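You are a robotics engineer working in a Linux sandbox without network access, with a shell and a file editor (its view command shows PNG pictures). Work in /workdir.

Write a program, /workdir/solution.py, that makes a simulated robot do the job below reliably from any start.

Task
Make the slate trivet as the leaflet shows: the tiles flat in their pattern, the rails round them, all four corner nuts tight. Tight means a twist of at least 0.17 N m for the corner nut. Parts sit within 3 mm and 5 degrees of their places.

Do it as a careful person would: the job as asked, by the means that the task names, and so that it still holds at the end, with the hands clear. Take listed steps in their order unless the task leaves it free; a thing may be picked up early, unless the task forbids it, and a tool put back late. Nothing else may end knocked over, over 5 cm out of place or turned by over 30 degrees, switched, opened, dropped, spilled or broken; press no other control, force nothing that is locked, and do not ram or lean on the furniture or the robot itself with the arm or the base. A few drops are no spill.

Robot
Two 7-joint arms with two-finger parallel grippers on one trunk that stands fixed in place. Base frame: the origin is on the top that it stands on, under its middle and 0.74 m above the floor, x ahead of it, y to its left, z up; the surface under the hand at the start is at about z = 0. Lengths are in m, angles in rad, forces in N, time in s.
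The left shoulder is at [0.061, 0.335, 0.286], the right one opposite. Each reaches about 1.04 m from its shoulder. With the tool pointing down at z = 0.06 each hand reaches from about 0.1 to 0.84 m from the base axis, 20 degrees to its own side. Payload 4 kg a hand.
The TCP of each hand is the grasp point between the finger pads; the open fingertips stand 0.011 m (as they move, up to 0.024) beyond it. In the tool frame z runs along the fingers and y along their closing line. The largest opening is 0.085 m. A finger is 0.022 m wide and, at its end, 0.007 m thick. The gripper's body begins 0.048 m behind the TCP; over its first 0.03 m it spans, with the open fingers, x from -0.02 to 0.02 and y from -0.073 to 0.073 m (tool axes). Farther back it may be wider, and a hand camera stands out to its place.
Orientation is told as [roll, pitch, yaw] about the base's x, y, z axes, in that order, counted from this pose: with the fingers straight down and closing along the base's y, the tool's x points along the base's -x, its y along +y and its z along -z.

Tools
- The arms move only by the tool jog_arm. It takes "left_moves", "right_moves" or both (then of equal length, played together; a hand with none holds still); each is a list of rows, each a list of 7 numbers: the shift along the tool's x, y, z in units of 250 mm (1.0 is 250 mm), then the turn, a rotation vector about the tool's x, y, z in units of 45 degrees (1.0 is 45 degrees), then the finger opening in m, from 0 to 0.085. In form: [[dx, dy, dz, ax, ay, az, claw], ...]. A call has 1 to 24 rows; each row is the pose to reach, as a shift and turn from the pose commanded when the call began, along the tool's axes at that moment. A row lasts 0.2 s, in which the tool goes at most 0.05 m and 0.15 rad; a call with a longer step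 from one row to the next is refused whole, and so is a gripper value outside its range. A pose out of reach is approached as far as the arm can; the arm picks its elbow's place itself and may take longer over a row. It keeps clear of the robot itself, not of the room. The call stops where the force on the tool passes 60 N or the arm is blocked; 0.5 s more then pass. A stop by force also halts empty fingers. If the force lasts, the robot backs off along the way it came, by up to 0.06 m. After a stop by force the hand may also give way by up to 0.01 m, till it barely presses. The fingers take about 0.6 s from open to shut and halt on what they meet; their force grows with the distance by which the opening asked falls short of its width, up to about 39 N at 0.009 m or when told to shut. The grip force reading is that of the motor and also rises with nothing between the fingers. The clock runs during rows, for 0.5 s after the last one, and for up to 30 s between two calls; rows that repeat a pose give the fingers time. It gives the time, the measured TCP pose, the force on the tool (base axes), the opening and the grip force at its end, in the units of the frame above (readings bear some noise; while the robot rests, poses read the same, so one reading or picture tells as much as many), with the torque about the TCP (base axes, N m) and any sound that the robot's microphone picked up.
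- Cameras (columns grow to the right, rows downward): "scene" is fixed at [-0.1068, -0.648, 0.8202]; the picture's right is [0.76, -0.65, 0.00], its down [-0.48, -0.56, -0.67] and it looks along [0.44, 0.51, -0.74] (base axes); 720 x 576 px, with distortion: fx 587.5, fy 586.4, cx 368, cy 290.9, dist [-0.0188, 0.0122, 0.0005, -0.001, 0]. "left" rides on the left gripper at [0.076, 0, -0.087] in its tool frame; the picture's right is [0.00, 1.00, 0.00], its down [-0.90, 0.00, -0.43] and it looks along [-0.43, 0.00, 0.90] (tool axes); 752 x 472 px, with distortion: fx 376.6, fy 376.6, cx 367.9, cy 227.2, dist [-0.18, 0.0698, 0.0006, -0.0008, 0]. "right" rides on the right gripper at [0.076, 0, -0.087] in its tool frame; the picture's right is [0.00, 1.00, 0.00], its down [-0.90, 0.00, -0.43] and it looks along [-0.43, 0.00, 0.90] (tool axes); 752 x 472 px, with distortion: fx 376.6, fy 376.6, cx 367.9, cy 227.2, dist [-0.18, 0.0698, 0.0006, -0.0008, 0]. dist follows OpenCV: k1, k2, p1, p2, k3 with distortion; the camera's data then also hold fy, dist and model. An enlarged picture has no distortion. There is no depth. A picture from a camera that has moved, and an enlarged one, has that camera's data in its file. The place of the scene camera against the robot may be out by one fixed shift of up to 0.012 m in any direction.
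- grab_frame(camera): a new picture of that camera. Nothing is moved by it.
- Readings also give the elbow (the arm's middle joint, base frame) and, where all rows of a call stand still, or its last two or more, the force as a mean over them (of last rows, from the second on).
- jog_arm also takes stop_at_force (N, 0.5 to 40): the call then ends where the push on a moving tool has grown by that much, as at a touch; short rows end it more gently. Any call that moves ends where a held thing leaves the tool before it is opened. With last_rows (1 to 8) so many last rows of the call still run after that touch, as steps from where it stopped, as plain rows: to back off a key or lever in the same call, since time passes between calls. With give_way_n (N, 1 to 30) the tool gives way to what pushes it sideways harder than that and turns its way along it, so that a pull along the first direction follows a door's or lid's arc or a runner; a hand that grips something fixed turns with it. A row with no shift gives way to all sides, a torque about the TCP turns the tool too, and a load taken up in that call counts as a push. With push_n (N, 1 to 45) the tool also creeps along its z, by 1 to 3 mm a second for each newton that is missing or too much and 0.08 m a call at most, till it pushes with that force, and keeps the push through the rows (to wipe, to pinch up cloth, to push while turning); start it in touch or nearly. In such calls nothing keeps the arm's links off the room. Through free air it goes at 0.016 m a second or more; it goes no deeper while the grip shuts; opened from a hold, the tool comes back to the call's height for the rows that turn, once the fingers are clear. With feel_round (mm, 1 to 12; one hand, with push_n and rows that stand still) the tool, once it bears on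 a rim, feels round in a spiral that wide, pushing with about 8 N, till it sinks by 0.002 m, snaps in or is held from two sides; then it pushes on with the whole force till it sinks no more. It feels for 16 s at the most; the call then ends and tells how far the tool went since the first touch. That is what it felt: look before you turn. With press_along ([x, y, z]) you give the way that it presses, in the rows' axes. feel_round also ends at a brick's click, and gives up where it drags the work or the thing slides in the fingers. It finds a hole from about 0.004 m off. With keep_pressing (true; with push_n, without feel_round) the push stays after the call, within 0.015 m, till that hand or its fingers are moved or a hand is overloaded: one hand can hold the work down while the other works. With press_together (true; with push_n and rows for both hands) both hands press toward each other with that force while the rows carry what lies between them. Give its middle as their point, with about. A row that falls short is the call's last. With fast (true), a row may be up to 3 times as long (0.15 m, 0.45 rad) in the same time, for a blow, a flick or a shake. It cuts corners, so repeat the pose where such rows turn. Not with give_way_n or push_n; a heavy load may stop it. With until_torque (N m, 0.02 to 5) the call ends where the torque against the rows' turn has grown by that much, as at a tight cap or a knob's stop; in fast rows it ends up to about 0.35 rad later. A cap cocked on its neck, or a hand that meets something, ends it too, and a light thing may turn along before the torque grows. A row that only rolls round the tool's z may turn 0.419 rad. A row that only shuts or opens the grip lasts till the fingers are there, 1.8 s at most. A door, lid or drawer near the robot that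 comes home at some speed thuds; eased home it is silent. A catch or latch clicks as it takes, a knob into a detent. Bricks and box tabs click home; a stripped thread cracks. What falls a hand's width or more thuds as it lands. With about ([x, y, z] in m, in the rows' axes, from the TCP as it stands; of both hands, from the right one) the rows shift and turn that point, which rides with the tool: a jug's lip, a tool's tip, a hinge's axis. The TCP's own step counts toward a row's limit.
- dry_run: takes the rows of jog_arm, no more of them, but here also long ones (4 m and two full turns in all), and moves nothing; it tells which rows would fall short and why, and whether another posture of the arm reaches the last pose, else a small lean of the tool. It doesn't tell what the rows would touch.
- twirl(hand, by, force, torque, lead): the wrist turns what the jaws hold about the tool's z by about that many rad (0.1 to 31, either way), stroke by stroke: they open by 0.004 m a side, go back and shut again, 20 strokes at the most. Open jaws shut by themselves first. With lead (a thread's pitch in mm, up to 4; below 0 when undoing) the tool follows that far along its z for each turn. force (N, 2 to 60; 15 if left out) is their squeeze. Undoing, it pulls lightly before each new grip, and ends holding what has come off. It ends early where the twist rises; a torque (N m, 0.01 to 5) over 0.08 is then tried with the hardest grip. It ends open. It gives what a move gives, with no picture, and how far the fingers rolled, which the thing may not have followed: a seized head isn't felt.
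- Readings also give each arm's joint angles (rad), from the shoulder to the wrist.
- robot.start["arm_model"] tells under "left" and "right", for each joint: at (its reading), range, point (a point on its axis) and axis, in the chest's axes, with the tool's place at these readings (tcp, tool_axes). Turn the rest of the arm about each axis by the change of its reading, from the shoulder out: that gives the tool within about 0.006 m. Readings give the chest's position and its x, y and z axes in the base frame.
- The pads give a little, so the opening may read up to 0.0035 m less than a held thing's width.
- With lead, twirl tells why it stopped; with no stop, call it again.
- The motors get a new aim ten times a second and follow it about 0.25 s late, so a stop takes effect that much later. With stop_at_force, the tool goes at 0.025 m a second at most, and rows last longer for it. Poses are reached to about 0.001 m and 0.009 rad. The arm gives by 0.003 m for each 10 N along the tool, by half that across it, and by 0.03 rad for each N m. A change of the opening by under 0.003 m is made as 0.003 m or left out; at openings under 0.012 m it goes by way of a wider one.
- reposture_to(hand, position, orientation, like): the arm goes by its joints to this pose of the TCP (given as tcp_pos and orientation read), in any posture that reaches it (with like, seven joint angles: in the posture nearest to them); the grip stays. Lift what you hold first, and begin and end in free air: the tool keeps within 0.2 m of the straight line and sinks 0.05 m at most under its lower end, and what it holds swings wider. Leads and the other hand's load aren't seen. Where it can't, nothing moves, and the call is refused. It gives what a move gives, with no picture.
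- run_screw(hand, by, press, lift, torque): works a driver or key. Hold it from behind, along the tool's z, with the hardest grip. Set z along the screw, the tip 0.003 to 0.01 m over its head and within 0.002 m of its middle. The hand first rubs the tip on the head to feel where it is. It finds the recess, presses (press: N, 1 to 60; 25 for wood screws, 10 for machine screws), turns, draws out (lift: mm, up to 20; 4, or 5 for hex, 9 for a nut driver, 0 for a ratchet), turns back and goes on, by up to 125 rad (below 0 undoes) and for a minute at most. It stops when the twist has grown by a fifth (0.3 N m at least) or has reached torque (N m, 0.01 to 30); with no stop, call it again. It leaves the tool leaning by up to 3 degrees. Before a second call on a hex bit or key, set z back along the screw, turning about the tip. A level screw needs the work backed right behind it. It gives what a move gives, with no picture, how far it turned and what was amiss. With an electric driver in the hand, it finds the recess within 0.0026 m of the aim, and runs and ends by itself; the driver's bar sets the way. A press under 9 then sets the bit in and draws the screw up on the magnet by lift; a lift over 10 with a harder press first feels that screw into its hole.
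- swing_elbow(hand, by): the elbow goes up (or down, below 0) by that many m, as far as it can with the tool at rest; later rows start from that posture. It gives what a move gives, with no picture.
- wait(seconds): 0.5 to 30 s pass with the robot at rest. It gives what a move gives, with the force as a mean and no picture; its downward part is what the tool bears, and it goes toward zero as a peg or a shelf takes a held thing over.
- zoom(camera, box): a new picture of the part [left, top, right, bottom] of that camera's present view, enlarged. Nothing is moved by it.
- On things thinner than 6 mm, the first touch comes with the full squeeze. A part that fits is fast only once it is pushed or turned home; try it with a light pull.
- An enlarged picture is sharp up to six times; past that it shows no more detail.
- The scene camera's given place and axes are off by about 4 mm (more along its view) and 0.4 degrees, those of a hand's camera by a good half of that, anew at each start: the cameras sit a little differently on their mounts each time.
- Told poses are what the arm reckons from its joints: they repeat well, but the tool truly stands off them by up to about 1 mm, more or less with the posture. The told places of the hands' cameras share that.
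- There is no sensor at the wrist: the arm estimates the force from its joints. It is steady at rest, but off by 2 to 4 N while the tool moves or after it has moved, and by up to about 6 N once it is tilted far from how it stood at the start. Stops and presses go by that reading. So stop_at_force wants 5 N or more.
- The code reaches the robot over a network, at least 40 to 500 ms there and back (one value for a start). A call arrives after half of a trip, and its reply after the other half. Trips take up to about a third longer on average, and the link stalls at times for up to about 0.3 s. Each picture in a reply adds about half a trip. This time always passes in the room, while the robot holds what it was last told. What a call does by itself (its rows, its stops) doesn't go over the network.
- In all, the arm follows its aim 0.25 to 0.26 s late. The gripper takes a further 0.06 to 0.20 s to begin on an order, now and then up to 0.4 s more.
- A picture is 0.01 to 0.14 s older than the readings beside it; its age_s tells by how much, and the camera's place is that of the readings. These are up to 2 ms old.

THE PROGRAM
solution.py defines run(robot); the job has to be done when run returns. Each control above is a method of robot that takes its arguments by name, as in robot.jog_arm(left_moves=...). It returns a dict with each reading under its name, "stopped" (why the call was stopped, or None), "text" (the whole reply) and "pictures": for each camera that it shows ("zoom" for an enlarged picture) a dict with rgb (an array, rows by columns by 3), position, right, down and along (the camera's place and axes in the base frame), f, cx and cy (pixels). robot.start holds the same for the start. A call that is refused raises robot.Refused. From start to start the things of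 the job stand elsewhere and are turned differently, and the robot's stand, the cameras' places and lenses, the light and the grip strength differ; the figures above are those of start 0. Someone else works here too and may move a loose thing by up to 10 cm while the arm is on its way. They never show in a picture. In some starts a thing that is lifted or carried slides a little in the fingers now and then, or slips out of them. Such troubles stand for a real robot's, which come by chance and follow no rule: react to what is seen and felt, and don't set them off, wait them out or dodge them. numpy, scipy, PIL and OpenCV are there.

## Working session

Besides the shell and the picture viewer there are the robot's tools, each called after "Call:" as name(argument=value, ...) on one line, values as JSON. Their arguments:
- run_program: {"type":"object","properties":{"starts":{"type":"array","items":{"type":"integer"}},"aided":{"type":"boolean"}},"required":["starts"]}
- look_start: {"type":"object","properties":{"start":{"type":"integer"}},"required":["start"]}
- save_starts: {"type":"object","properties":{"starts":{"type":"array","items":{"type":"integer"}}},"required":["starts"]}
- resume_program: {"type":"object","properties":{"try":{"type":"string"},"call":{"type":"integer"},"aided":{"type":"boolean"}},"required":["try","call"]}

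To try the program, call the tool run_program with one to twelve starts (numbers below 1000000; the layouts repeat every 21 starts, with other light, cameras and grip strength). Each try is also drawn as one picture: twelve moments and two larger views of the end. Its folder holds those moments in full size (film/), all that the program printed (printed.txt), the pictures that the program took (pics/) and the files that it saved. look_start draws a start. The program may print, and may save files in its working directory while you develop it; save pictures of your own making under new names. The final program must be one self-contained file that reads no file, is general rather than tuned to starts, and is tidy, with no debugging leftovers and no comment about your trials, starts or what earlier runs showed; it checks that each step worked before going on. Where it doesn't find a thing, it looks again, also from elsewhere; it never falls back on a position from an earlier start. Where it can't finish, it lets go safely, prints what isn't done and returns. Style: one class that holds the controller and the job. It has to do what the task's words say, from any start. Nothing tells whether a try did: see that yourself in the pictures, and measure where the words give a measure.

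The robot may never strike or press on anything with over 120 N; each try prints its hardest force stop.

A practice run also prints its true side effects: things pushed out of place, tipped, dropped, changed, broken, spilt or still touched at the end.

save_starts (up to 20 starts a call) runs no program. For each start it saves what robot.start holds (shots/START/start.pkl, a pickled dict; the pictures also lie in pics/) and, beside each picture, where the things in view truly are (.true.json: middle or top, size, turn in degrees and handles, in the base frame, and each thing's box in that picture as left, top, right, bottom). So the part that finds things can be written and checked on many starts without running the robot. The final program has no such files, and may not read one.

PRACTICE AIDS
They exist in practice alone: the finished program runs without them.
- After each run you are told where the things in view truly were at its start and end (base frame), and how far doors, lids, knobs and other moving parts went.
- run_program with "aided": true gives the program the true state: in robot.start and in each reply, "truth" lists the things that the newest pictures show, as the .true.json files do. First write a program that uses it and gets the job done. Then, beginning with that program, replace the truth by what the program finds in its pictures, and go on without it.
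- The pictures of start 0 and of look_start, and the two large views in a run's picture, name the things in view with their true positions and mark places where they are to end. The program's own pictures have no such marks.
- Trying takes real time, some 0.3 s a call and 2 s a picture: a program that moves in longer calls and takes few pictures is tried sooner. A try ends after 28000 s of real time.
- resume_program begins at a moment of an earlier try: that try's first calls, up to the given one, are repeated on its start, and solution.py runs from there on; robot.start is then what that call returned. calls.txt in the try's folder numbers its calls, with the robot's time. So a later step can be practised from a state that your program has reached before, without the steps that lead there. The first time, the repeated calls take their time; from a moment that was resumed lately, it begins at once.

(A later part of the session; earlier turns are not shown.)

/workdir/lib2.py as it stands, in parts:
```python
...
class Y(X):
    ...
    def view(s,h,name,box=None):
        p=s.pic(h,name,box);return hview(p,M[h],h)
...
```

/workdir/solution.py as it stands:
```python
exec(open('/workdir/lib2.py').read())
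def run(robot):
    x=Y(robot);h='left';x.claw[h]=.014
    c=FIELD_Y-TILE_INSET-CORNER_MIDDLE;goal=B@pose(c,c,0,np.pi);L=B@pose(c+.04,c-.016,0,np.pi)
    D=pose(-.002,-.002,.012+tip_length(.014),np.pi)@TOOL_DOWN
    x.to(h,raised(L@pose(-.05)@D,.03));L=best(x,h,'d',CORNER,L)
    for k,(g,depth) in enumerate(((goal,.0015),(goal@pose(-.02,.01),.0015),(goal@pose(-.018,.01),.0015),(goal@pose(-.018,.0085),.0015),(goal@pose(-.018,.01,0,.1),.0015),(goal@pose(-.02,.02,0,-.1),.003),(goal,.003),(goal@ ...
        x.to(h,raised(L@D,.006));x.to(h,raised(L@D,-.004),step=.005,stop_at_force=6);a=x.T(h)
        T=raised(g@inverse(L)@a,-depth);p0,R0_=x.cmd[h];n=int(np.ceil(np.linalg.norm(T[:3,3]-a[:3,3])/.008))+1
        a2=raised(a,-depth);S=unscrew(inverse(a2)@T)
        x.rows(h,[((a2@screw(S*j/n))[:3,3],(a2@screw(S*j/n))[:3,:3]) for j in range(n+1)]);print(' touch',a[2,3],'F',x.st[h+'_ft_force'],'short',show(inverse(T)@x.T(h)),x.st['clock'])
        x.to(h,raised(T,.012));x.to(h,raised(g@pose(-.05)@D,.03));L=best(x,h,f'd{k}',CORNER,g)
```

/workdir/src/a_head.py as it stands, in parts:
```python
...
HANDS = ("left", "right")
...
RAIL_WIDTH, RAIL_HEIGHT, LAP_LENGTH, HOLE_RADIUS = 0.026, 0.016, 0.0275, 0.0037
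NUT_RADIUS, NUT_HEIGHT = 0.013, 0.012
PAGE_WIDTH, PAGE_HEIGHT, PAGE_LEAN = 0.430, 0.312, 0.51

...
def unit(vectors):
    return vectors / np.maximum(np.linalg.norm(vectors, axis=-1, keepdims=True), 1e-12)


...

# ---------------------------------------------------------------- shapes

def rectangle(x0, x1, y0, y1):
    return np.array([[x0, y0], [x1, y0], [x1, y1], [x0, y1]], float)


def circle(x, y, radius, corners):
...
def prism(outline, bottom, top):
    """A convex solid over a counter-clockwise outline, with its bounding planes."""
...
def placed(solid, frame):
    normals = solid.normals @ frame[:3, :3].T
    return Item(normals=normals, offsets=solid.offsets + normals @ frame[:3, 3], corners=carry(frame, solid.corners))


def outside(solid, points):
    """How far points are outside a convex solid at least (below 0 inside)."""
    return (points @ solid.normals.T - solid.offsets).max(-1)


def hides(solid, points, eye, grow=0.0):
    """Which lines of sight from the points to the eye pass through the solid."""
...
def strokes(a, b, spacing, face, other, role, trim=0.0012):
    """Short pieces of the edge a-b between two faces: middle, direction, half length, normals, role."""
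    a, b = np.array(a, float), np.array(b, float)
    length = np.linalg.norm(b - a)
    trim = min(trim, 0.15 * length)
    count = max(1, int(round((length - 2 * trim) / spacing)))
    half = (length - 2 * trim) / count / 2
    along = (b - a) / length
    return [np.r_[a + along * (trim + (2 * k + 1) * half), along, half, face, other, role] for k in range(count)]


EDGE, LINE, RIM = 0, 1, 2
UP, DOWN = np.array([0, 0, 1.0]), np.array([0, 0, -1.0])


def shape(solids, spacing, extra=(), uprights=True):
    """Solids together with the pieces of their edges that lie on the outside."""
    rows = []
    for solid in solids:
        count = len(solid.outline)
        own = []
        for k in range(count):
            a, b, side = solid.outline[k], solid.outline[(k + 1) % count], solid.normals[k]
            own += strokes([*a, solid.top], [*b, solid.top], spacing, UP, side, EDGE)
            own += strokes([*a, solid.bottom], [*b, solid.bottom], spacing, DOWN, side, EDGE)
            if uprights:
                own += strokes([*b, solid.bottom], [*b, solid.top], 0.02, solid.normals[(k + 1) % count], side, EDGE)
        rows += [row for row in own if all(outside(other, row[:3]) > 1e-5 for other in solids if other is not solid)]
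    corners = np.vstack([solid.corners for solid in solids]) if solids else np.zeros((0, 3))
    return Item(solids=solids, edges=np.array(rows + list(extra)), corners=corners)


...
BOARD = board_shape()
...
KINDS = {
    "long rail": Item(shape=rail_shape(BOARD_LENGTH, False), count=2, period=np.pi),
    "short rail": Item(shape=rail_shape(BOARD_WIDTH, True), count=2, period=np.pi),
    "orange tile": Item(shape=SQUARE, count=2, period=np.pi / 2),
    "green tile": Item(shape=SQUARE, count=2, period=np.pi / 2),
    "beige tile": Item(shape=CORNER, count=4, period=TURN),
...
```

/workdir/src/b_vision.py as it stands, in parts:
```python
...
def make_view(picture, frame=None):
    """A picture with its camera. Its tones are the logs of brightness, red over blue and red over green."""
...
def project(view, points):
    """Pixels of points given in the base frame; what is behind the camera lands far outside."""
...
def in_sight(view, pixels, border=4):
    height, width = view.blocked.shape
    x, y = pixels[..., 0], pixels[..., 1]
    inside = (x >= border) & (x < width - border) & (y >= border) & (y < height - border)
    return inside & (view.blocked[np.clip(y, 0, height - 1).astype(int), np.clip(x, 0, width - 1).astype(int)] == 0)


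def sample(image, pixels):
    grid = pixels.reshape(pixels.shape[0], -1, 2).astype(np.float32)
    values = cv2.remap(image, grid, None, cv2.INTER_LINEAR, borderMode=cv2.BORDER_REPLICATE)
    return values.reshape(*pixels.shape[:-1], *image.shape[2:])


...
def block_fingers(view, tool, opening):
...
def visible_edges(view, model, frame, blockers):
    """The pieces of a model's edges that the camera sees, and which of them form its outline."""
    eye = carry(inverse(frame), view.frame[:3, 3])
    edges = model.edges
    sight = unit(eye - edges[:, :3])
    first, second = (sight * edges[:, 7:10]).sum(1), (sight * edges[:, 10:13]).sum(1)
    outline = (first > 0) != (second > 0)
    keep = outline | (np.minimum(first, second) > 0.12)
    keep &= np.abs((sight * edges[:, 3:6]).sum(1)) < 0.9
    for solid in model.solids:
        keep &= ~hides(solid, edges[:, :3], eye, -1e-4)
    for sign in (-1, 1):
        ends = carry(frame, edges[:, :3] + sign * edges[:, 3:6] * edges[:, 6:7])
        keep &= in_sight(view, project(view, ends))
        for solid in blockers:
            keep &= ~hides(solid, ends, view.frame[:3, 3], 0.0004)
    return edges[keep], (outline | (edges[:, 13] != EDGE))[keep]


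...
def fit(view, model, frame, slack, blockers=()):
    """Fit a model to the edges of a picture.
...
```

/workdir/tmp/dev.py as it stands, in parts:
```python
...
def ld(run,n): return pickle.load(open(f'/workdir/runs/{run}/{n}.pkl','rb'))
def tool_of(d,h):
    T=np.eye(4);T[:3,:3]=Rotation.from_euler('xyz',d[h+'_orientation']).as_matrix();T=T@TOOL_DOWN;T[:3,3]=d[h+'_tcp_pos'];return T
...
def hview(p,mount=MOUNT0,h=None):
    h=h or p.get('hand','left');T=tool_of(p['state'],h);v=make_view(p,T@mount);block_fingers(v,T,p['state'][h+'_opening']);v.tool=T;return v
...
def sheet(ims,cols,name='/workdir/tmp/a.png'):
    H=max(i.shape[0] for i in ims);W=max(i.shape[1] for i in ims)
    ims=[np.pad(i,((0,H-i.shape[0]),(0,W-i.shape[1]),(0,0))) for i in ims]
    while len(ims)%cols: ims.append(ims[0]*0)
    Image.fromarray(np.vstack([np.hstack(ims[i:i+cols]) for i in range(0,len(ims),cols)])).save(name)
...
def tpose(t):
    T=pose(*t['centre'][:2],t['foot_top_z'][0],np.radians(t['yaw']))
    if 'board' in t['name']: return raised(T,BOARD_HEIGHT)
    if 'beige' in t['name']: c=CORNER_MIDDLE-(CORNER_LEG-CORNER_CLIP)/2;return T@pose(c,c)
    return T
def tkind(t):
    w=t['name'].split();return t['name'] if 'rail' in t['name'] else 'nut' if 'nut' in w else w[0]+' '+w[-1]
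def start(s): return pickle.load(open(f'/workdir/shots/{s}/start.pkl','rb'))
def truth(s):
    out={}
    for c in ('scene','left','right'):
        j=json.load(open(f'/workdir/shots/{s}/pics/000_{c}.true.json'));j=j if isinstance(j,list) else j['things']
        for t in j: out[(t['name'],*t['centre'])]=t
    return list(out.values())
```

View /workdir/tmp/a.png

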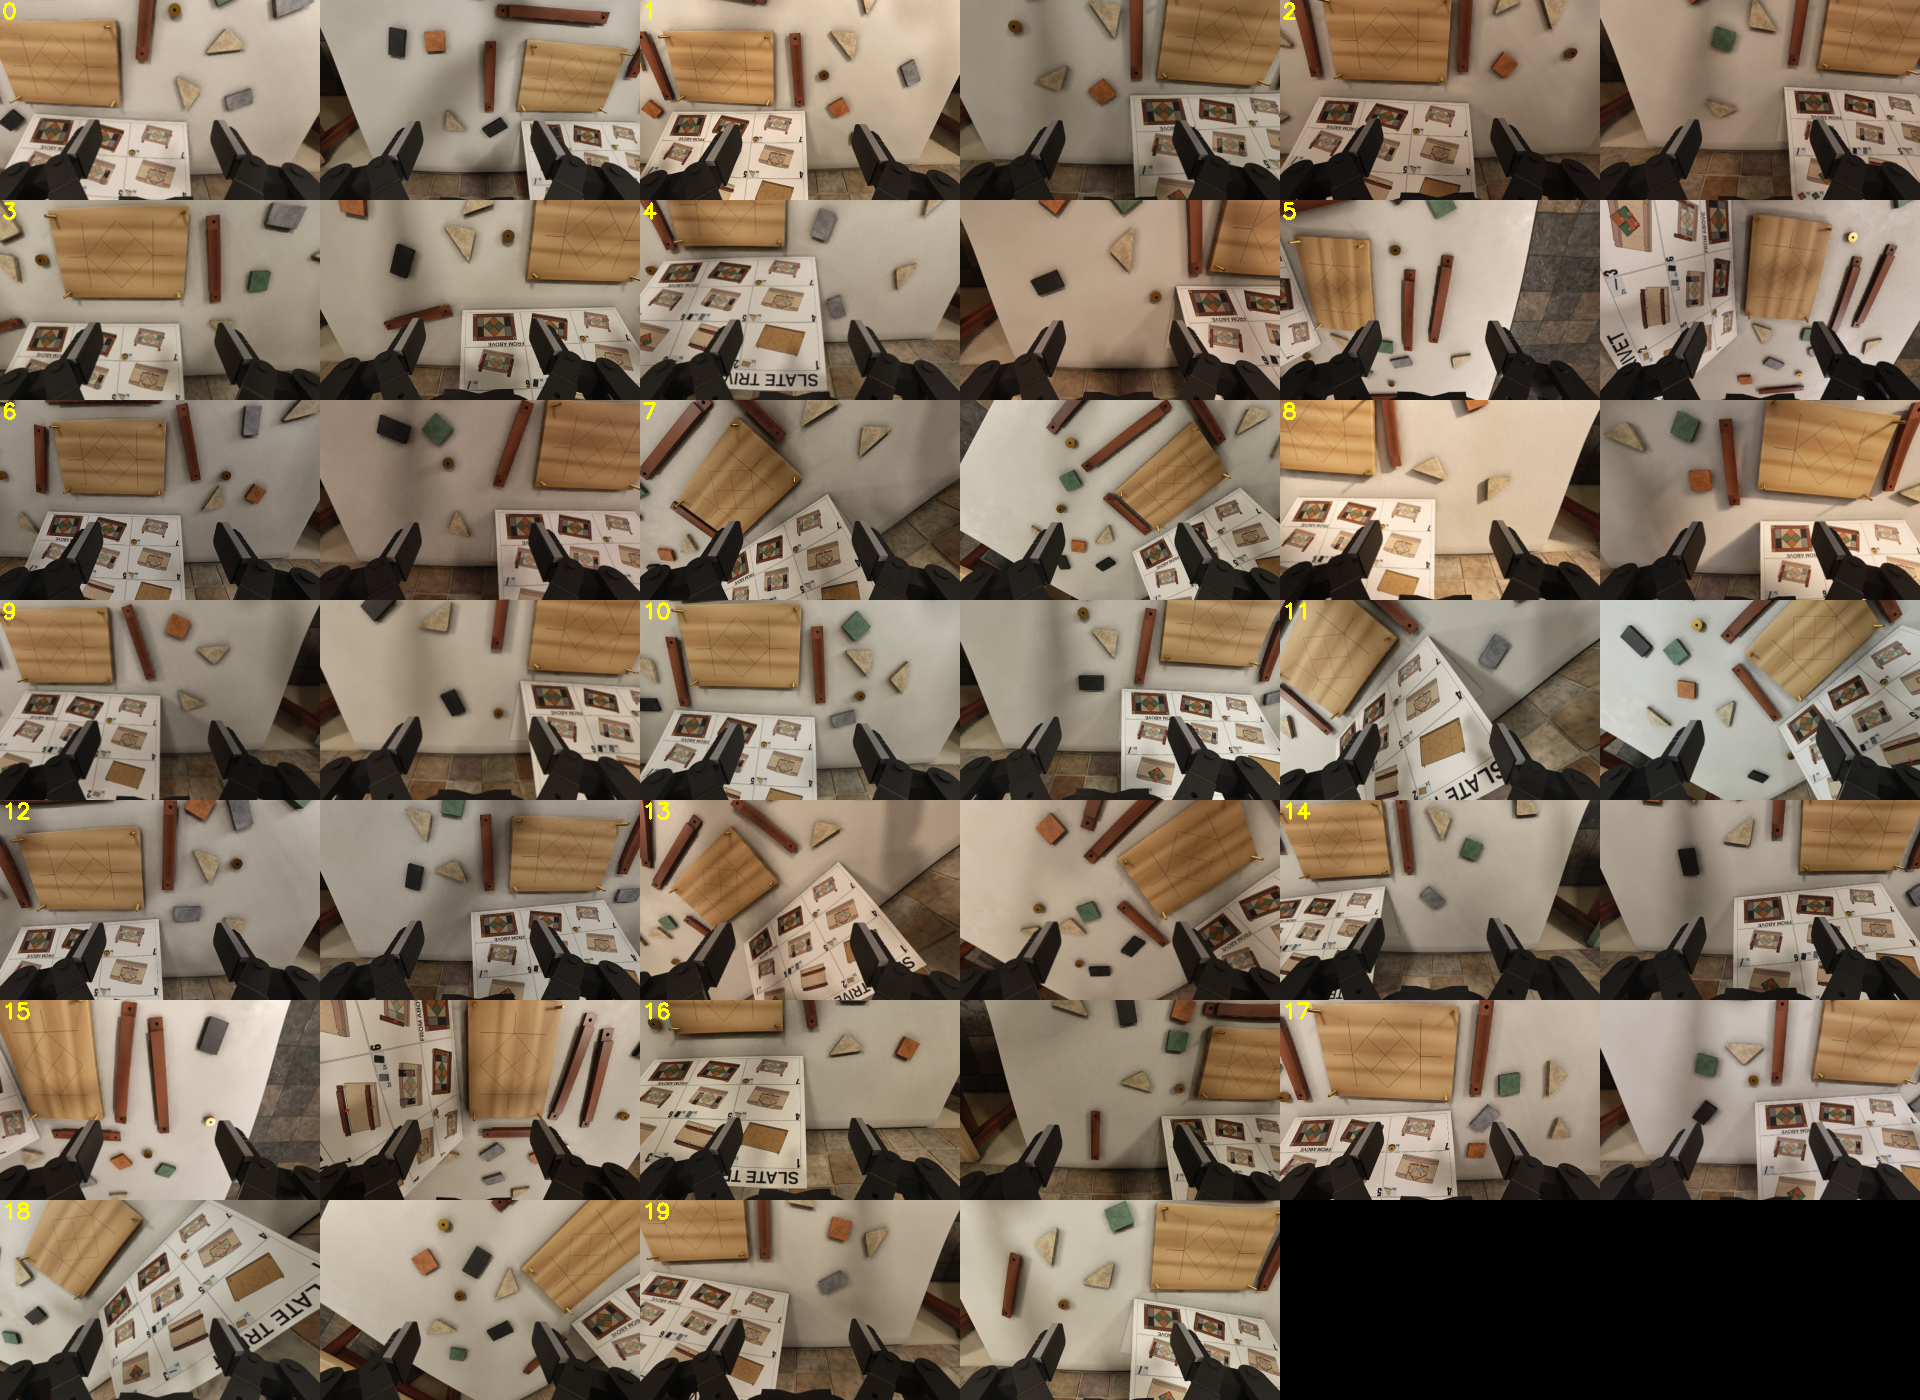

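View /workdir/runs/003_start1/pics/001_zoom.png

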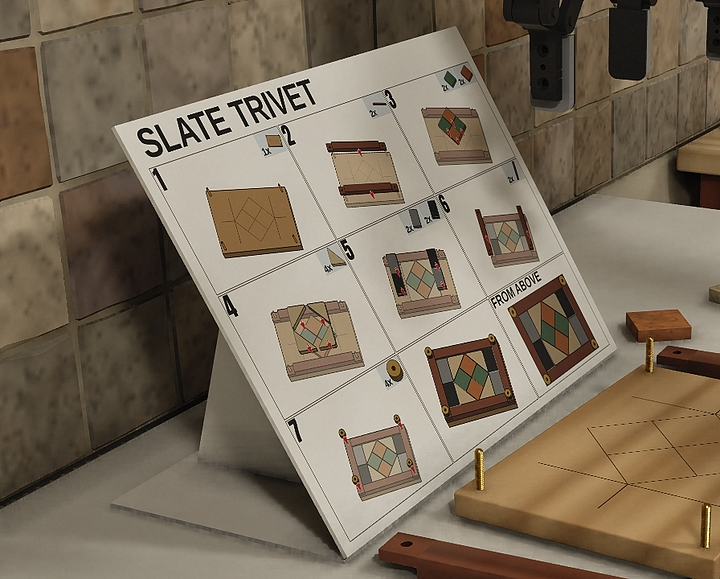

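```bash
cd /workdir; cat > tmp/v2.py <<'E'
exec(open('tmp/dev.py').read())
def tint(v):
    t=v.tones[::4,::4][v.blocked[::4,::4]==0];t=t[t[:,0]>np.percentile(t[:,0],95)-.4];a=np.percentile(t[:,1],15);t=t[np.abs(t[:,1]-a)<.08];return np.median(t,0)
d=start(1)
for h in HANDS: print(h,tint(make_view(d['pictures'][h])))
for run,ns in (('007_start1',[f'c{k}' for k in range(20)]),('009_start1',['n1','n2','r1a','r1b','r1c','r2a','r2c','r2e']),('014_start1',['t0','t3','t7','g1'])):
    for n in ns:
        p=ld(run,n);print(run,n,p['hand'],tint(hview(p)))
E
python tmp/v2.py; grep -h -i -m6 -A3 "dry\|fall short\|would" runs/00[58]_start1/printed.txt | cut -c1-420 | head -50; grep -h -i "twist\|rolled" runs/01[0-3]_start1/printed.txt | cut -c1-500 | head -12
```

```text
left [5.2637 0.2358 0.0998]
right [4.9617 0.2034 0.0775]
007_start1 c0 left [5.225  0.2244 0.0968]
007_start1 c1 left [5.1917 0.2351 0.1008]
007_start1 c2 left [5.0274 0.2384 0.1014]
007_start1 c3 left [5.2521 0.2183 0.0938]
007_start1 c4 left [5.1806 0.2145 0.0922]
007_start1 c5 left [5.1281 0.2231 0.0959]
007_start1 c6 left [5.0808 0.2292 0.0982]
007_start1 c7 left [5.1944 0.2205 0.0953]
007_start1 c8 left [5.1525 0.2179 0.0943]
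007_start1 c9 left [5.2057 0.2069 0.0921]
007_start1 c10 right [5.1193 0.1869 0.0717]
007_start1 c11 right [4.8921 0.2052 0.079 ]
007_start1 c12 right [4.9756 0.2028 0.0781]
007_start1 c13 right [5.0341 0.1861 0.0706]
007_start1 c14 right [5.1092 0.1847 0.069 ]
007_start1 c15 right [5.0101 0.1823 0.069 ]
007_start1 c16 right [5.1231 0.1828 0.0694]
007_start1 c17 right [4.9937 0.1942 0.0741]
007_start1 c18 right [5.0117 0.1954 0.0755]
007_start1 c19 right [5.0736 0.1881 0.0719]
009_start1 n1 left [5.0749 0.2357 0.101 ]
009_start1 n2 left [5.0852 0.2328 0.0986]
009_start1 r1a left [5.1563 0.2244 0.0953]
009_start1 r1b left [5.1303 0.2281 0.0969]
009_start1 r1c left [5.1265 0.2218 0.0981]
009_start1 r2a left [5.1093 0.2353 0.1012]
009_start1 r2c left [5.058  0.2371 0.1022]
009_start1 r2e left [5.0764 0.233  0.0998]
014_start1 t0 left [5.1446 0.2357 0.0984]
014_start1 t3 left [5.1387 0.2371 0.0998]
014_start1 t7 left [5.0956 0.2179 0.096 ]
014_start1 g1 left [5.101  0.2339 0.0992]
    ['fingers rolled: 6.283', 'strokes: 4']
    ['fingers rolled: 6.283', 'strokes: 4']
    ['fingers rolled: 14.835', 'strokes: 6']
    ['fingers rolled: 12.584', 'strokes: 7', 'stopped: the twist at the wrist rose to the torque asked for']
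twirl t 270.7 [0.534, 0.1209, 0.0665] [-0.1  0.8 -2.1] [  18.3  -28.6 2907.8] F [-0.1, 0.3, -0.1] T [-0.12, 0.11, -0.18] open 0.0355 0.0 q [0.298, 0.778, -0.197, 1.548, 0.192, 0.846, 0.419] the twist at the wrist rose to the torque asked for
    ['fingers rolled: 3.002', 'strokes: 3']
```

```bash
cd /workdir; cat runs/009_start1/solution.py; for r in 010 011 012 013; do echo "== $r"; cat runs/${r}_start1/solution.py; cut -c1-260 runs/${r}_start1/printed.txt | tail -22; done
```

```text
exec(open('/workdir/lib2.py').read())
def rail(x,h,kind,guess,target,off,tip,name,hover=.06):
    m=KINDS[kind].shape
    G=grip(off,0,tip,.026,0) if off<=0 else grip(off,0,tip,.026,np.pi)
    x.to(h,raised(guess@G,.10),claw=.05)
    P=x.find(h,name+'a',m,guess)
    x.to(h,raised(P@G,.025));x.to(h,P@G,step=.015);x.show(h,'at')
    x.go(h,claw=0.0);x.show(h,'grip')
    x.to(h,raised(P@G,.08));x.show(h,'up')
    Q=x.find(h,name+'b',m,x.T(h)@inverse(G),(.003,.002,.002,.02,.03,.02));H=inverse(x.T(h))@Q
    x.to(h,raised(target,.06)@G);x.to(h,raised(target,.034)@G);x.show(h,'hover')
    Q=x.find(h,name+'c',m,x.T(h)@H,(.003,.002,.002,.02,.03,.02));print('off target',show(inverse(target)@Q))
    H=inverse(x.T(h))@Q;x.view(h,name+'z',[250,0,490,150])
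    G2=G.copy();G2[:2,3]=inverse(H)[:2,3]
    x.to(h,raised(target,.033)@G2);x.show(h,'hover2')
    x.to(h,raised(target,.002 if 'long' in kind else .005)@G2,step=.005,stop_at_force=8);x.show(h,'down')
    x.view(h,name+'d')
    x.go(h,claw=.036);x.show(h,'open');x.to(h,raised(target,.1)@G)
    x.find(h,name+'e',m,target,(.002,.002,.002,0,0,.01))
def run(robot):
    x=Y(robot);h='left'
    x.repo('right',[.25,-.4,.25],down(np.pi/2))
    x.repo(h,[.30,.2,.15],down(1.5))
    x.to(h,grip(.3,.2,.008,.048,1.5),claw=.048);x.to(h,grip(.3,.2,-.004,.048,1.5),step=.002,stop_at_force=6);x.show(h,'table');print(tip_length(.048))
    x.to(h,grip(.3,.2,.1,.048,1.5))
    rail(x,h,'long rail',tpose(TR[3]),B@pose(0,STUD_Y),-.05,.005,'r1')
    rail(x,h,'short rail',tpose(TR[2]),B@pose(-STUD_X,0,0,np.pi/2),.01,.008,'r2')
    N=pose(.467,.268,0,1.5);G=grip(0,0,.002,.026,0)
    x.to(h,raised(N@G,.05),claw=.05);N=x.find(h,'n1',NUT,N,(.004,.004,0,0,0,0));x.view(h,'n1z',[280,120,470,240])
    x.to(h,N@G,step=.015);x.go(h,claw=0.);x.show(h,'grip');x.to(h,raised(N@G,.08));x.view(h,'n2z',[280,220,470,340])
    Q=x.find(h,'n2',NUT,x.T(h)@inverse(G),(.002,.001,.002,0,0,0));print(show(inverse(x.T(h)@inverse(G))@Q))
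    S=B@pose(-STUD_X,STUD_Y,STUD_HEIGHT,np.pi)
    x.to(h,raised(S@G,.04));x.view(h,'n3z',[280,190,470,310]);x.to(h,raised(S@G,.004));x.show(h,'over');x.view(h,'n4z',[280,220,470,340])
    x.to(h,raised(S@G,-.008),step=.002,stop_at_force=6);x.show(h,'touch');x.view(h,'n5z',[280,220,470,340])
== 010
exec(open('/workdir/lib2.py').read())
def run(robot):
    x=Y(robot);h='left';x.claw[h]=0.
    x.show(h,'start')
    for k in range(4):
        r=x.up(robot.twirl(hand=h,by=6.28 if k<2 else 31,lead=1.0,torque=.25));x.text(r);x.show(h,'twirl');print(x.st[h+'_orientation'],x.st["left joints allow a turn about the tool's z of"])
        x.cmd[h]=x.pose(h);x.view(h,f'w{k}',[280,220,470,340])
start t 73.4 [0.5341, 0.1215, 0.0682] [0. 0. 0.] [0. 0. 0.] F [1.4, 2.5, -3.0] T [-0.48, 0.25, -0.1] open 0.0232 21.8 q [0.312, 0.764, -0.166, 1.564, 0.157, 0.824, 1.08] stopped in row 6 (left hand): the force on the tool changed by as much as was asked; the c
    ['fingers rolled: 6.283', 'strokes: 4']
twirl t 104.8 [0.5338, 0.1213, 0.0723] [-0.3 -0.2  4.1] [ 3.9 -1.2 -0. ] F [-0.7, 1.3, 1.3] T [-0.29, 0.07, 0.0] open 0.0355 0.0 q [0.258, 0.77, -0.262, 1.56, 0.25, 0.845, 1.004] 
[-0.003, -0.004, 1.522] [2.618, -5.061]
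    ['fingers rolled: 6.283', 'strokes: 4']
twirl t 136.7 [0.5336, 0.1202, 0.0715] [-0.2 -1.1 -0.8] [ 2.9 -2.1  6. ] F [-0.4, 2.0, 0.1] T [-0.28, 0.13, -0.05] open 0.0355 0.1 q [0.236, 0.777, -0.309, 1.56, 0.3, 0.848, 0.955] 
[-0.005, -0.007, 1.528] [2.618, -5.061]
    ['fingers rolled: 14.835', 'strokes: 6']
twirl t 197.0 [0.5341, 0.1201, 0.0686] [ 0.5 -0.1 -2.9] [    4.     23.3 -2281.9] F [-0.8, 1.2, -0.6] T [-0.23, -0.06, -0.03] open 0.0355 0.1 q [-0.063, 0.969, -0.901, 1.532, 0.836, 1.068, 2.841] 
[0.005, 0.009, -0.754] [2.618, -5.061]
    ['fingers rolled: 12.584', 'strokes: 7', 'stopped: the twist at the wrist rose to the torque asked for']
twirl t 270.7 [0.534, 0.1209, 0.0665] [-0.1  0.8 -2.1] [  18.3  -28.6 2907.8] F [-0.1, 0.3, -0.1] T [-0.12, 0.11, -0.18] open 0.0355 0.0 q [0.298, 0.778, -0.197, 1.548, 0.192, 0.846, 0.419] the twist at the wrist rose to the torque asked for
[0.002, -0.014, 2.154] [2.618, -5.061]
== 011
exec(open('/workdir/lib2.py').read())
def roll(x,h,by,claw,dz=0,step=.41,pre=0,**kw):
    n=int(np.ceil(abs(by)/step));x.claw[h]=claw
    rows=[[0,0,0,0,0,0,claw]]*pre+[[0,0,dz*k/n/.25,0,0,by*k/n/(np.pi/4),claw] for k in range(1,n+1)]
    r=x.up(x.r.jog_arm(**{h+'_moves':rows},**kw));x.text(r)
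    p,R=x.cmd[h];x.cmd[h]=(p+R[:,2]*dz,R@Rz(by));x.show(h,'roll %.2f'%by)
    if r['stopped']: x.cmd[h]=x.pose(h)
    return r
def run(robot):
    x=Y(robot);h='left';x.claw[h]=0.
    x.go(h,x.cmd[h][0]+[0,0,-.003],step=.001);x.show(h,'press')
    x.go(h,x.cmd[h][0]+[0,0,.002]);x.show(h,'ease')
    roll(x,h,.8,0.)
    roll(x,h,-4.0,.034,pre=1)
    roll(x,h,4.0,0.,pre=1,until_torque=.15)
    roll(x,h,-4.0,.034,pre=1,fast=True,step=.44)
    try: roll(x,h,4.0,0.,pre=1,dz=.0012,until_torque=.15)
    except robot.Refused as e: print(e);roll(x,h,4.0,0.,pre=1,until_torque=.15)
    try: roll(x,h,-4.0,.034,pre=1,fast=True,step=1.2)
    except robot.Refused as e: print(e);roll(x,h,-4.0,.034,pre=1)
    x.view(h,'w0',[280,220,470,340])
    for k in range(9):
        x.go(h,x.cmd[h][0]+[0,0,-.0005])
        r=roll(x,h,4.0,0.,pre=1,until_torque=.15)
        if r['stopped']:
            for j in range(8): roll(x,h,.03,0.)
            break
        roll(x,h,-4.0,.034,pre=1)
    x.go(h,claw=.034);x.show(h,'open');x.view(h,'w1',[280,220,470,340])
roll 4.00 t 95.1 [0.5337, 0.1201, 0.0667] [ 0.6  0.4 -1.2] [ 2.5  1.6 -1.2] F [1.5, 3.9, 0.5] T [-0.34, 0.2, -0.04] open 0.024 21.7 q [0.016, 0.892, -0.712, 1.546, 0.672, 0.965, -0.529] 
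    []
roll -4.00 t 99.3 [0.5328, 0.1192, 0.0692] [-0.3 -0.5  1.3] [ 6.2 -1.4  1. ] F [-1.4, 1.8, -0.7] T [-0.39, 0.0, -0.23] open 0.0339 0.0 q [1.091, 1.492, 1.805, 1.595, -1.477, 1.798, -3.063] 
    ['stopped in row 3 (left hand): the torque grew by the amount asked; the commanded pose is now the measured one']
roll 4.00 t 101.8 [0.5335, 0.1201, 0.0675] [0.4 0.4 0.1] [    2.3     4.2 -2486.2] F [-0.6, 0.9, -0.4] T [-0.3, 0.1, -0.21] open 0.0232 21.4 q [1.096, 1.436, 1.726, 1.599, -1.429, 1.719, -2.861] stopped in row 3 (left hand): the torque grew by the amount asked
    []
roll 0.03 t 102.6 [0.5335, 0.1201, 0.0675] [0. 0. 0.] [-0.3  0.9  3. ] F [0.1, 0.1, 0.2] T [-0.18, 0.08, -0.16] open 0.0232 21.6 q [1.096, 1.435, 1.726, 1.599, -1.428, 1.717, -2.836] 
    []
roll 0.03 t 103.3 [0.5335, 0.1201, 0.0675] [0. 0. 0.] [-0.3  0.8  2. ] F [0.3, 0.2, 0.4] T [-0.16, 0.12, -0.15] open 0.0232 21.9 q [1.096, 1.433, 1.723, 1.6, -1.426, 1.714, -2.805] 
    []
roll 0.03 t 104.1 [0.5335, 0.1201, 0.0675] [0. 0. 0.] [-0.1 -1.2  4. ] F [0.1, 0.5, 1.1] T [-0.23, 0.01, -0.05] open 0.0232 21.8 q [1.096, 1.431, 1.719, 1.6, -1.424, 1.71, -2.777] 
    []
roll 0.03 t 104.9 [0.5335, 0.1201, 0.0675] [0. 0. 0.] [-0.3 -0.3  3. ] F [-0.5, 0.7, 1.4] T [-0.14, -0.05, -0.01] open 0.0232 21.7 q [1.096, 1.429, 1.717, 1.6, -1.422, 1.709, -2.745] 
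    []
roll 0.03 t 105.6 [0.5335, 0.1201, 0.0675] [0. 0. 0.] [-0.3 -1.4  1. ] F [-0.9, 0.0, 1.8] T [-0.09, -0.03, -0.2] open 0.0232 21.6 q [1.098, 1.426, 1.714, 1.6, -1.421, 1.705, -2.714] 
    []
roll 0.03 t 106.4 [0.5335, 0.1201, 0.0675] [0. 0. 0.] [-0.4 -1.4  1. ] F [-1.3, 0.6, 0.6] T [-0.15, -0.05, -0.16] open 0.0232 21.6 q [1.098, 1.424, 1.712, 1.6, -1.419, 1.702, -2.684] 
    []
roll 0.03 t 107.2 [0.5335, 0.1201, 0.0675] [0. 0. 0.] [-0.6 -0.5 -2. ] F [0.0, 1.0, -0.2] T [-0.27, 0.05, -0.04] open 0.0232 22.1 q [1.096, 1.431, 1.721, 1.6, -1.426, 1.712, -2.651] 
    []
roll 0.03 t 107.9 [0.5335, 0.1201, 0.0675] [0. 0. 0.] [-0.7 -0.6  2. ] F [-0.8, 0.9, -0.5] T [-0.23, 0.07, -0.09] open 0.0232 21.8 q [1.098, 1.429, 1.717, 1.6, -1.422, 1.709, -2.625] 
open t 108.9 [0.5334, 0.1201, 0.0674] [-0.1  0.  -0.1] [-0.7 -0.6  2. ] F [-1.0, 0.9, -0.5] T [-0.23, 0.06, -0.09] open 0.0344 0.2 q [1.098, 1.429, 1.717, 1.6, -1.422, 1.709, -2.625] 
== 012
exec(open('/workdir/lib2.py').read())
def roll(x,h,by,claw,hold=8,**kw):
    n=int(np.ceil(abs(by)/.1)) or 1;x.claw[h]=claw
    rows=[[0,0,0,0,0,by*min(k,n)/n/(np.pi/4),claw] for k in range(1,n+1+hold)]
    r=x.up(x.r.jog_arm(**{h+'_moves':rows},**kw))
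    print('roll',by,x.st[h+'_orientation'][2],x.st[h+'_torque'],x.st[h+'_ft_force'],x.st[h+'_opening'],[l for l in r['text'].split('\n') if not l.startswith(('left_','right_','chest','clock','left joints','right joints'))])
def run(robot):
    x=Y(robot);h='left'
    x.go(h,x.cmd[h][0]+[0,0,-.0035],claw=.035)
    for k in range(3):
        x.up(robot.wait(seconds=1));print(x.st[h+'_torque'])
    roll(x,h,.05,.035);roll(x,h,-.05,.035);roll(x,h,.05,.035)
    x.view(h,'w0',[280,220,470,340])
    roll(x,h,0,0.)
    for k in range(10): roll(x,h,.04,0.)
    x.view(h,'w1',[280,220,470,340])
    for k in range(6): roll(x,h,.15,0.)
    x.view(h,'w2',[280,220,470,340])
    roll(x,h,0,.035)
    x.view(h,'w3',[280,220,470,340])
[-0.26, 0.13, 0.01]
roll 0.05 2.107 [-0.35, 0.11, 0.08] [-0.8, 1.4, 0.6] 0.0355 []
roll -0.05 2.15 [-0.33, -0.13, -0.03] [-1.5, 1.2, 1.3] 0.0355 []
roll 0.05 2.103 [-0.17, 0.19, -0.04] [0.0, 0.9, 1.3] 0.0355 []
roll 0 2.107 [-0.23, 0.26, 0.02] [1.9, 2.2, 3.1] 0.0237 []
roll 0.04 2.068 [-0.09, 0.11, 0.17] [1.1, 3.0, 3.7] 0.024 []
roll 0.04 2.026 [0.0, -0.01, 0.09] [-0.7, 2.8, 4.0] 0.024 []
roll 0.04 1.992 [-0.27, 0.05, 0.1] [0.8, 3.6, 3.0] 0.0243 []
roll 0.04 1.946 [-0.3, 0.15, 0.17] [0.3, 1.9, 0.7] 0.0243 []
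roll 0.04 1.91 [-0.38, 0.04, 0.17] [2.8, 2.9, -0.2] 0.0248 []
roll 0.04 1.866 [-0.42, 0.1, -0.04] [1.9, 4.4, -0.3] 0.0248 []
roll 0.04 1.827 [-0.24, 0.1, -0.06] [2.6, 2.1, -0.2] 0.0248 []
roll 0.04 1.785 [-0.22, 0.11, 0.05] [0.7, 1.9, 0.4] 0.0248 []
roll 0.04 1.744 [-0.25, 0.32, 0.1] [3.8, 2.2, 1.6] 0.0248 []
roll 0.04 1.703 [-0.21, 0.01, 0.03] [0.7, 1.9, 1.2] 0.0248 []
roll 0.15 1.557 [-0.23, 0.12, -0.08] [-0.8, 2.0, 1.9] 0.0243 []
roll 0.15 1.4 [-0.55, 0.29, -0.2] [-0.8, 1.0, 2.8] 0.0232 []
roll 0.15 1.263 [-0.44, -0.02, 0.17] [-0.2, 3.6, 3.1] 0.024 []
roll 0.15 1.107 [-0.5, 0.1, 0.17] [0.1, 3.1, -0.3] 0.0248 []
roll 0.15 0.955 [-0.4, -0.12, -0.08] [0.9, 1.8, -0.8] 0.0248 []
roll 0.15 0.808 [-0.6, 0.05, -0.27] [-1.4, 3.0, -0.2] 0.0248 []
roll 0 0.806 [-0.37, 0.08, -0.12] [-0.5, 2.1, -0.7] 0.0347 []
== 013
exec(open('/workdir/lib2.py').read())
def roll(x,h,by,claw,hold=0,**kw):
    n=int(np.ceil(abs(by)/.1)) or 1;x.claw[h]=claw
    rows=[[0,0,0,0,0,by*min(k,n)/n/(np.pi/4),claw] for k in range(1,n+1+hold)]
    r=x.up(x.r.jog_arm(**{h+'_moves':rows},**kw));x.up(x.r.wait(seconds=1))
    print('roll',by,x.st[h+'_orientation'][2],x.st[h+'_torque'],x.st[h+'_ft_force'],x.st[h+'_opening'],x.st[h+'_grip_force'],[l for l in r['text'].split('\n') if not l.startswith(('left_','right_','chest','clock','left joints','right joints'))])
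def run(robot):
    x=Y(robot);h='left'
    x.go(h,x.cmd[h][0]+[0,0,-.0035],claw=.035)
    roll(x,h,.05,.035);roll(x,h,-.05,.035);roll(x,h,.05,.035)
    roll(x,h,0,0.)
    for k in range(14): roll(x,h,.06,0.)
    for k in range(12): roll(x,h,-.06,0.)
    roll(x,h,0,.035)
    r=x.up(robot.twirl(hand=h,by=3,lead=1.0,torque=.5,force=40));x.text(r);x.show(h,'twirl')
roll 0.06 1.62 [-0.49, 0.26, -0.21] [0.8, 2.3, -1.2] 0.0248 21.2 []
roll 0.06 1.561 [-0.31, 0.2, -0.15] [0.8, 2.1, -0.9] 0.0243 22.2 []
roll 0.06 1.503 [-0.46, 0.0, -0.13] [-0.2, -0.3, -1.2] 0.024 21.8 []
roll 0.06 1.44 [-0.57, 0.05, -0.24] [-0.5, 3.5, -0.5] 0.0237 22.0 []
roll 0.06 1.386 [-0.45, 0.11, 0.0] [-0.5, 1.5, -0.1] 0.0232 22.0 []
roll 0.06 1.325 [-0.31, -0.14, 0.02] [-0.9, 1.3, -0.6] 0.0232 21.8 []
roll 0.06 1.264 [-0.12, 0.04, 0.08] [-0.7, -1.5, -0.6] 0.0237 21.5 []
roll -0.06 1.321 [-0.07, 0.01, -0.12] [-1.3, 2.1, 1.7] 0.0232 21.5 []
roll -0.06 1.375 [-0.21, 0.12, -0.16] [0.4, -0.9, 0.3] 0.0232 21.8 []
roll -0.06 1.444 [-0.2, 0.28, -0.23] [0.7, 0.5, 0.2] 0.0232 21.7 []
roll -0.06 1.499 [-0.27, 0.17, -0.03] [1.1, 1.7, -0.2] 0.0232 21.9 []
roll -0.06 1.557 [-0.5, 0.29, -0.03] [0.0, 2.9, 1.2] 0.0232 21.3 []
roll -0.06 1.62 [-0.36, -0.02, 0.06] [0.0, 2.0, 0.5] 0.0232 21.6 []
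roll -0.06 1.685 [-0.48, 0.23, 0.01] [0.5, 1.7, 0.7] 0.0232 22.5 []
roll -0.06 1.738 [-0.35, 0.0, -0.06] [-1.2, 1.3, 1.4] 0.0232 21.8 []
roll -0.06 1.801 [-0.37, 0.18, -0.05] [0.1, 1.8, 1.5] 0.0232 21.8 []
roll -0.06 1.859 [-0.46, 0.02, -0.1] [-0.3, 2.7, 0.3] 0.0232 21.8 []
roll -0.06 1.92 [-0.48, 0.05, 0.01] [-0.1, 2.8, 0.3] 0.0232 21.3 []
roll -0.06 1.984 [-0.32, 0.05, 0.01] [2.8, 2.2, 0.5] 0.0232 21.6 []
roll 0 1.984 [-0.3, 0.16, 0.08] [0.5, 1.3, 0.7] 0.0355 0.0 []
    ['fingers rolled: 3.002', 'strokes: 3']
twirl t 363.8 [0.5337, 0.1208, 0.0632] [-0.5 -0.2  0.1] [   -9.9    10.1 -1074.9] F [1.5, 0.9, 0.0] T [-0.19, 0.26, 0.06] open 0.0355 0.1 q [0.14, 0.833, -0.476, 1.543, 0.457, 0.892, 1.285] 
```

```bash
cd /workdir; python - <<'E'
import re
p='src/a_head.py';s=open(p).read()
s=s.replace("NUT_RADIUS, NUT_HEIGHT = 0.013, 0.012\nPAGE_WIDTH, PAGE_HEIGHT, PAGE_LEAN = 0.430, 0.312, 0.51","NUT_RADIUS, NUT_HEIGHT = 0.0125, 0.012\nBEVEL = 0.00015\nPAGE_WIDTH, PAGE_HEIGHT, PAGE_LEAN, STAND_DEPTH = 0.430, 0.312, 0.5, 0.2")
s=s.replace("    a, b = np.array(a, float), np.array(b, float)\n    length","    a, b = np.array([a, b], float) - BEVEL * (face + other) * (role == EDGE)\n    length")
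s=s.replace("outside(other, row[:3]) > 1e-5 for","outside(other, row[:3]) > 2 * BEVEL for")
s=s.replace("EDGE, LINE, RIM = 0, 1, 2\nUP, DOWN = np.array([0, 0, 1.0]), np.array([0, 0, -1.0])\n\n\n","")
s=s.replace("# ---------------------------------------------------------------- shapes\n","# ---------------------------------------------------------------- shapes\n\nEDGE, LINE, RIM = 0, 1, 2\nUP, DOWN = np.array([0, 0, 1.0]), np.array([0, 0, -1.0])\n\n")
s=s.replace("""    return Item(solids=solids, edges=np.array(rows + list(extra)), corners=corners)""","""    widest = max(solids, key=lambda solid: np.ptp(solid.outline[:, 0]))
    return Item(solids=solids, edges=np.array(rows + list(extra)), outline=widest.outline, top=solids[-1].top,
                body=prism(widest.outline, solids[0].bottom, solids[-1].top))""")
s=s.replace("    corners = np.vstack([solid.corners for solid in solids]) if solids else np.zeros((0, 3))\n","")
open(p,'w').write(s)
p='src/b_vision.py';s=open(p).read()
s=s.replace("hides(solid, edges[:, :3], eye, -1e-4)","hides(solid, edges[:, :3], eye, -2 * BEVEL)")
open(p,'w').write(s)
p='tmp/dev.py';s=open(p).read();s=s.replace('[a-c]_','[a-d]_');open(p,'w').write(s)
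E
cat > src/c_find.py <<'E'
# ---------------------------------------------------------------- finding things

def table_tint(view):
    """The tones of the bare table: the least warm of the bright colours in the picture."""
    tones = view.tones[::4, ::4][view.blocked[::4, ::4] == 0]
    tones = tones[tones[:, 0] > np.percentile(tones[:, 0], 95) - 0.4]
    return np.median(tones[np.abs(tones[:, 1] - np.percentile(tones[:, 1], 15)) < 0.08], 0)


def chart(view, z, middle, radius, cell):
    """A picture laid out on the level z as seen from straight above, in tones relative to the table."""
    steps = np.arange(-radius, radius, cell)
    points = np.dstack(np.meshgrid(middle[0] + steps, middle[1] + steps, [z]))
    pixels = project(view, points)
    seen = in_sight(view, pixels) & (unit(view.frame[:3, 3] - points)[..., 2] > 0.3)
    tones = sample(cv2.GaussianBlur(view.tones, (0, 0), 0.8), pixels) - view.tint.astype(np.float32)
    light = tones[..., 0] + 0.35 * np.clip(tones[..., 1] / 0.55, 0, 1)
    window = np.ones((2 * int(0.04 / cell) + 1,) * 2, np.uint8)
    light = cv2.dilate(np.where(seen, light, -9).astype(np.float32), window)
    light = cv2.erode(np.where(light > -9, light, 9).astype(np.float32), window)
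    bare = (seen & (np.abs(tones[..., 1]) < 0.1) & (tones[..., 0] > light - 0.1)).astype(np.float32)
    size = (int(0.12 / cell),) * 2
    tones[..., 1:] -= cv2.blur(tones[..., 1:] * bare[..., None], size) / (cv2.blur(bare, size)[..., None] + 0.05)
    tones[..., 0] -= np.maximum(light, -1.0)
    return Item(points=points, tones=tones, seen=seen, cell=cell)
E
cat > tmp/col2.py <<'E'
exec(open('/workdir/tmp/dev.py').read())
rows={};ims=[]
for s in list(range(20))+[21,22,26,28,36,39]:
    d=start(s)
    for h in HANDS:
        v=make_view(d['pictures'][h]);block_fingers(v,tool_of(d,h),d[h+'_opening']);v.tint=table_tint(v)
        t0=time.time();C=chart(v,.01,v.frame[:2,3]+.15*v.frame[:2,2],.5,.002);dt=time.time()-t0
        if s in(0,5,8,11,15,16): ims.append((np.dstack([C.tones[...,0]*150+200,C.tones[...,1]*200+80,C.tones[...,2]*300+100])*C.seen[...,None]).clip(0,255).astype(np.uint8)[:,:])
        for t in truth(s):
            k='board' if 'board' in t['name'] else tkind(t);m=BOARD if k=='board' else KINDS[k].shape
            T=tpose(t);r=fit(v,m,T,[.004,.004,0,0,0,.02])
            if r.share<.6 or r.seen<12: continue
            ins=(outside(placed(prism(m.outline,-1,1),r.frame),C.points)<-.005)&C.seen
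            if ins.sum()<30: continue
            rows.setdefault(k.split()[-1] if 'rail' in k else k,[]).append(np.percentile(C.tones[ins],[15,50,85],axis=0))
print(dt)
for k,r in rows.items():
    r=np.array(r);print(k,len(r))
    for i in range(3): print('   ',np.percentile(r[:,0,i],[0,5]).round(2),np.percentile(r[:,1,i],[0,5,50,95,100]).round(2),np.percentile(r[:,2,i],[95,100]).round(2))
sheet(ims,4)
E
python tmp/col2.py
```

```text
0.03176450729370117
board 49
    [-0.58 -0.54] [-0.45 -0.43 -0.37 -0.33 -0.31] [-0.26 -0.23]
    [0.34 0.39] [0.4  0.43 0.49 0.55 0.57] [0.62 0.66]
    [0.12 0.14] [0.15 0.17 0.19 0.21 0.22] [0.24 0.26]
rail 76
    [-1.44 -1.19] [-1.16 -1.08 -0.89 -0.45 -0.33] [-0.33 -0.24]
    [0.06 0.18] [0.28 0.38 0.69 0.8  0.84] [0.85 0.89]
    [0.04 0.15] [0.2  0.28 0.47 0.52 0.55] [0.54 0.57]
beige tile 81
    [-0.38 -0.32] [-0.32 -0.25 -0.2  -0.14 -0.1 ] [-0.11 -0.01]
    [-0.02  0.15] [0.14 0.16 0.22 0.25 0.27] [0.26 0.28]
    [-0.01  0.05] [0.04 0.06 0.07 0.09 0.09] [0.09 0.1 ]
grey tile 27
    [-0.54 -0.54] [-0.47 -0.46 -0.38 -0.05 -0.03] [-0.01  0.  ]
    [-0.09 -0.09] [-0.08 -0.08 -0.07 -0.05 -0.04] [-0.03 -0.03]
    [-0.02 -0.02] [-0.02 -0.02 -0.01  0.    0.  ] [0.01 0.01]
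orange tile 27
    [-0.76 -0.72] [-0.68 -0.65 -0.59 -0.42 -0.39] [-0.37 -0.36]
    [0.54 0.59] [0.55 0.62 0.83 0.9  0.92] [0.92 0.94]
    [0.31 0.33] [0.32 0.34 0.41 0.43 0.44] [0.44 0.45]
black tile 14
    [-1.49 -1.48] [-1.47 -1.45 -1.21 -0.77 -0.67] [-0.7  -0.59]
    [-0.08 -0.08] [-0.07 -0.06 -0.01  0.    0.  ] [0.01 0.02]
    [-0.03 -0.03] [-0.02 -0.02  0.01  0.02  0.02] [0.03 0.03]
green tile 23
    [-0.85 -0.82] [-0.81 -0.76 -0.61 -0.42 -0.05] [-0.02 -0.01]
    [-0.11 -0.1 ] [-0.1  -0.1  -0.08 -0.05 -0.05] [-0.04 -0.04]
    [-0.26 -0.25] [-0.25 -0.24 -0.22 -0.17 -0.11] [-0.15 -0.1 ]
```

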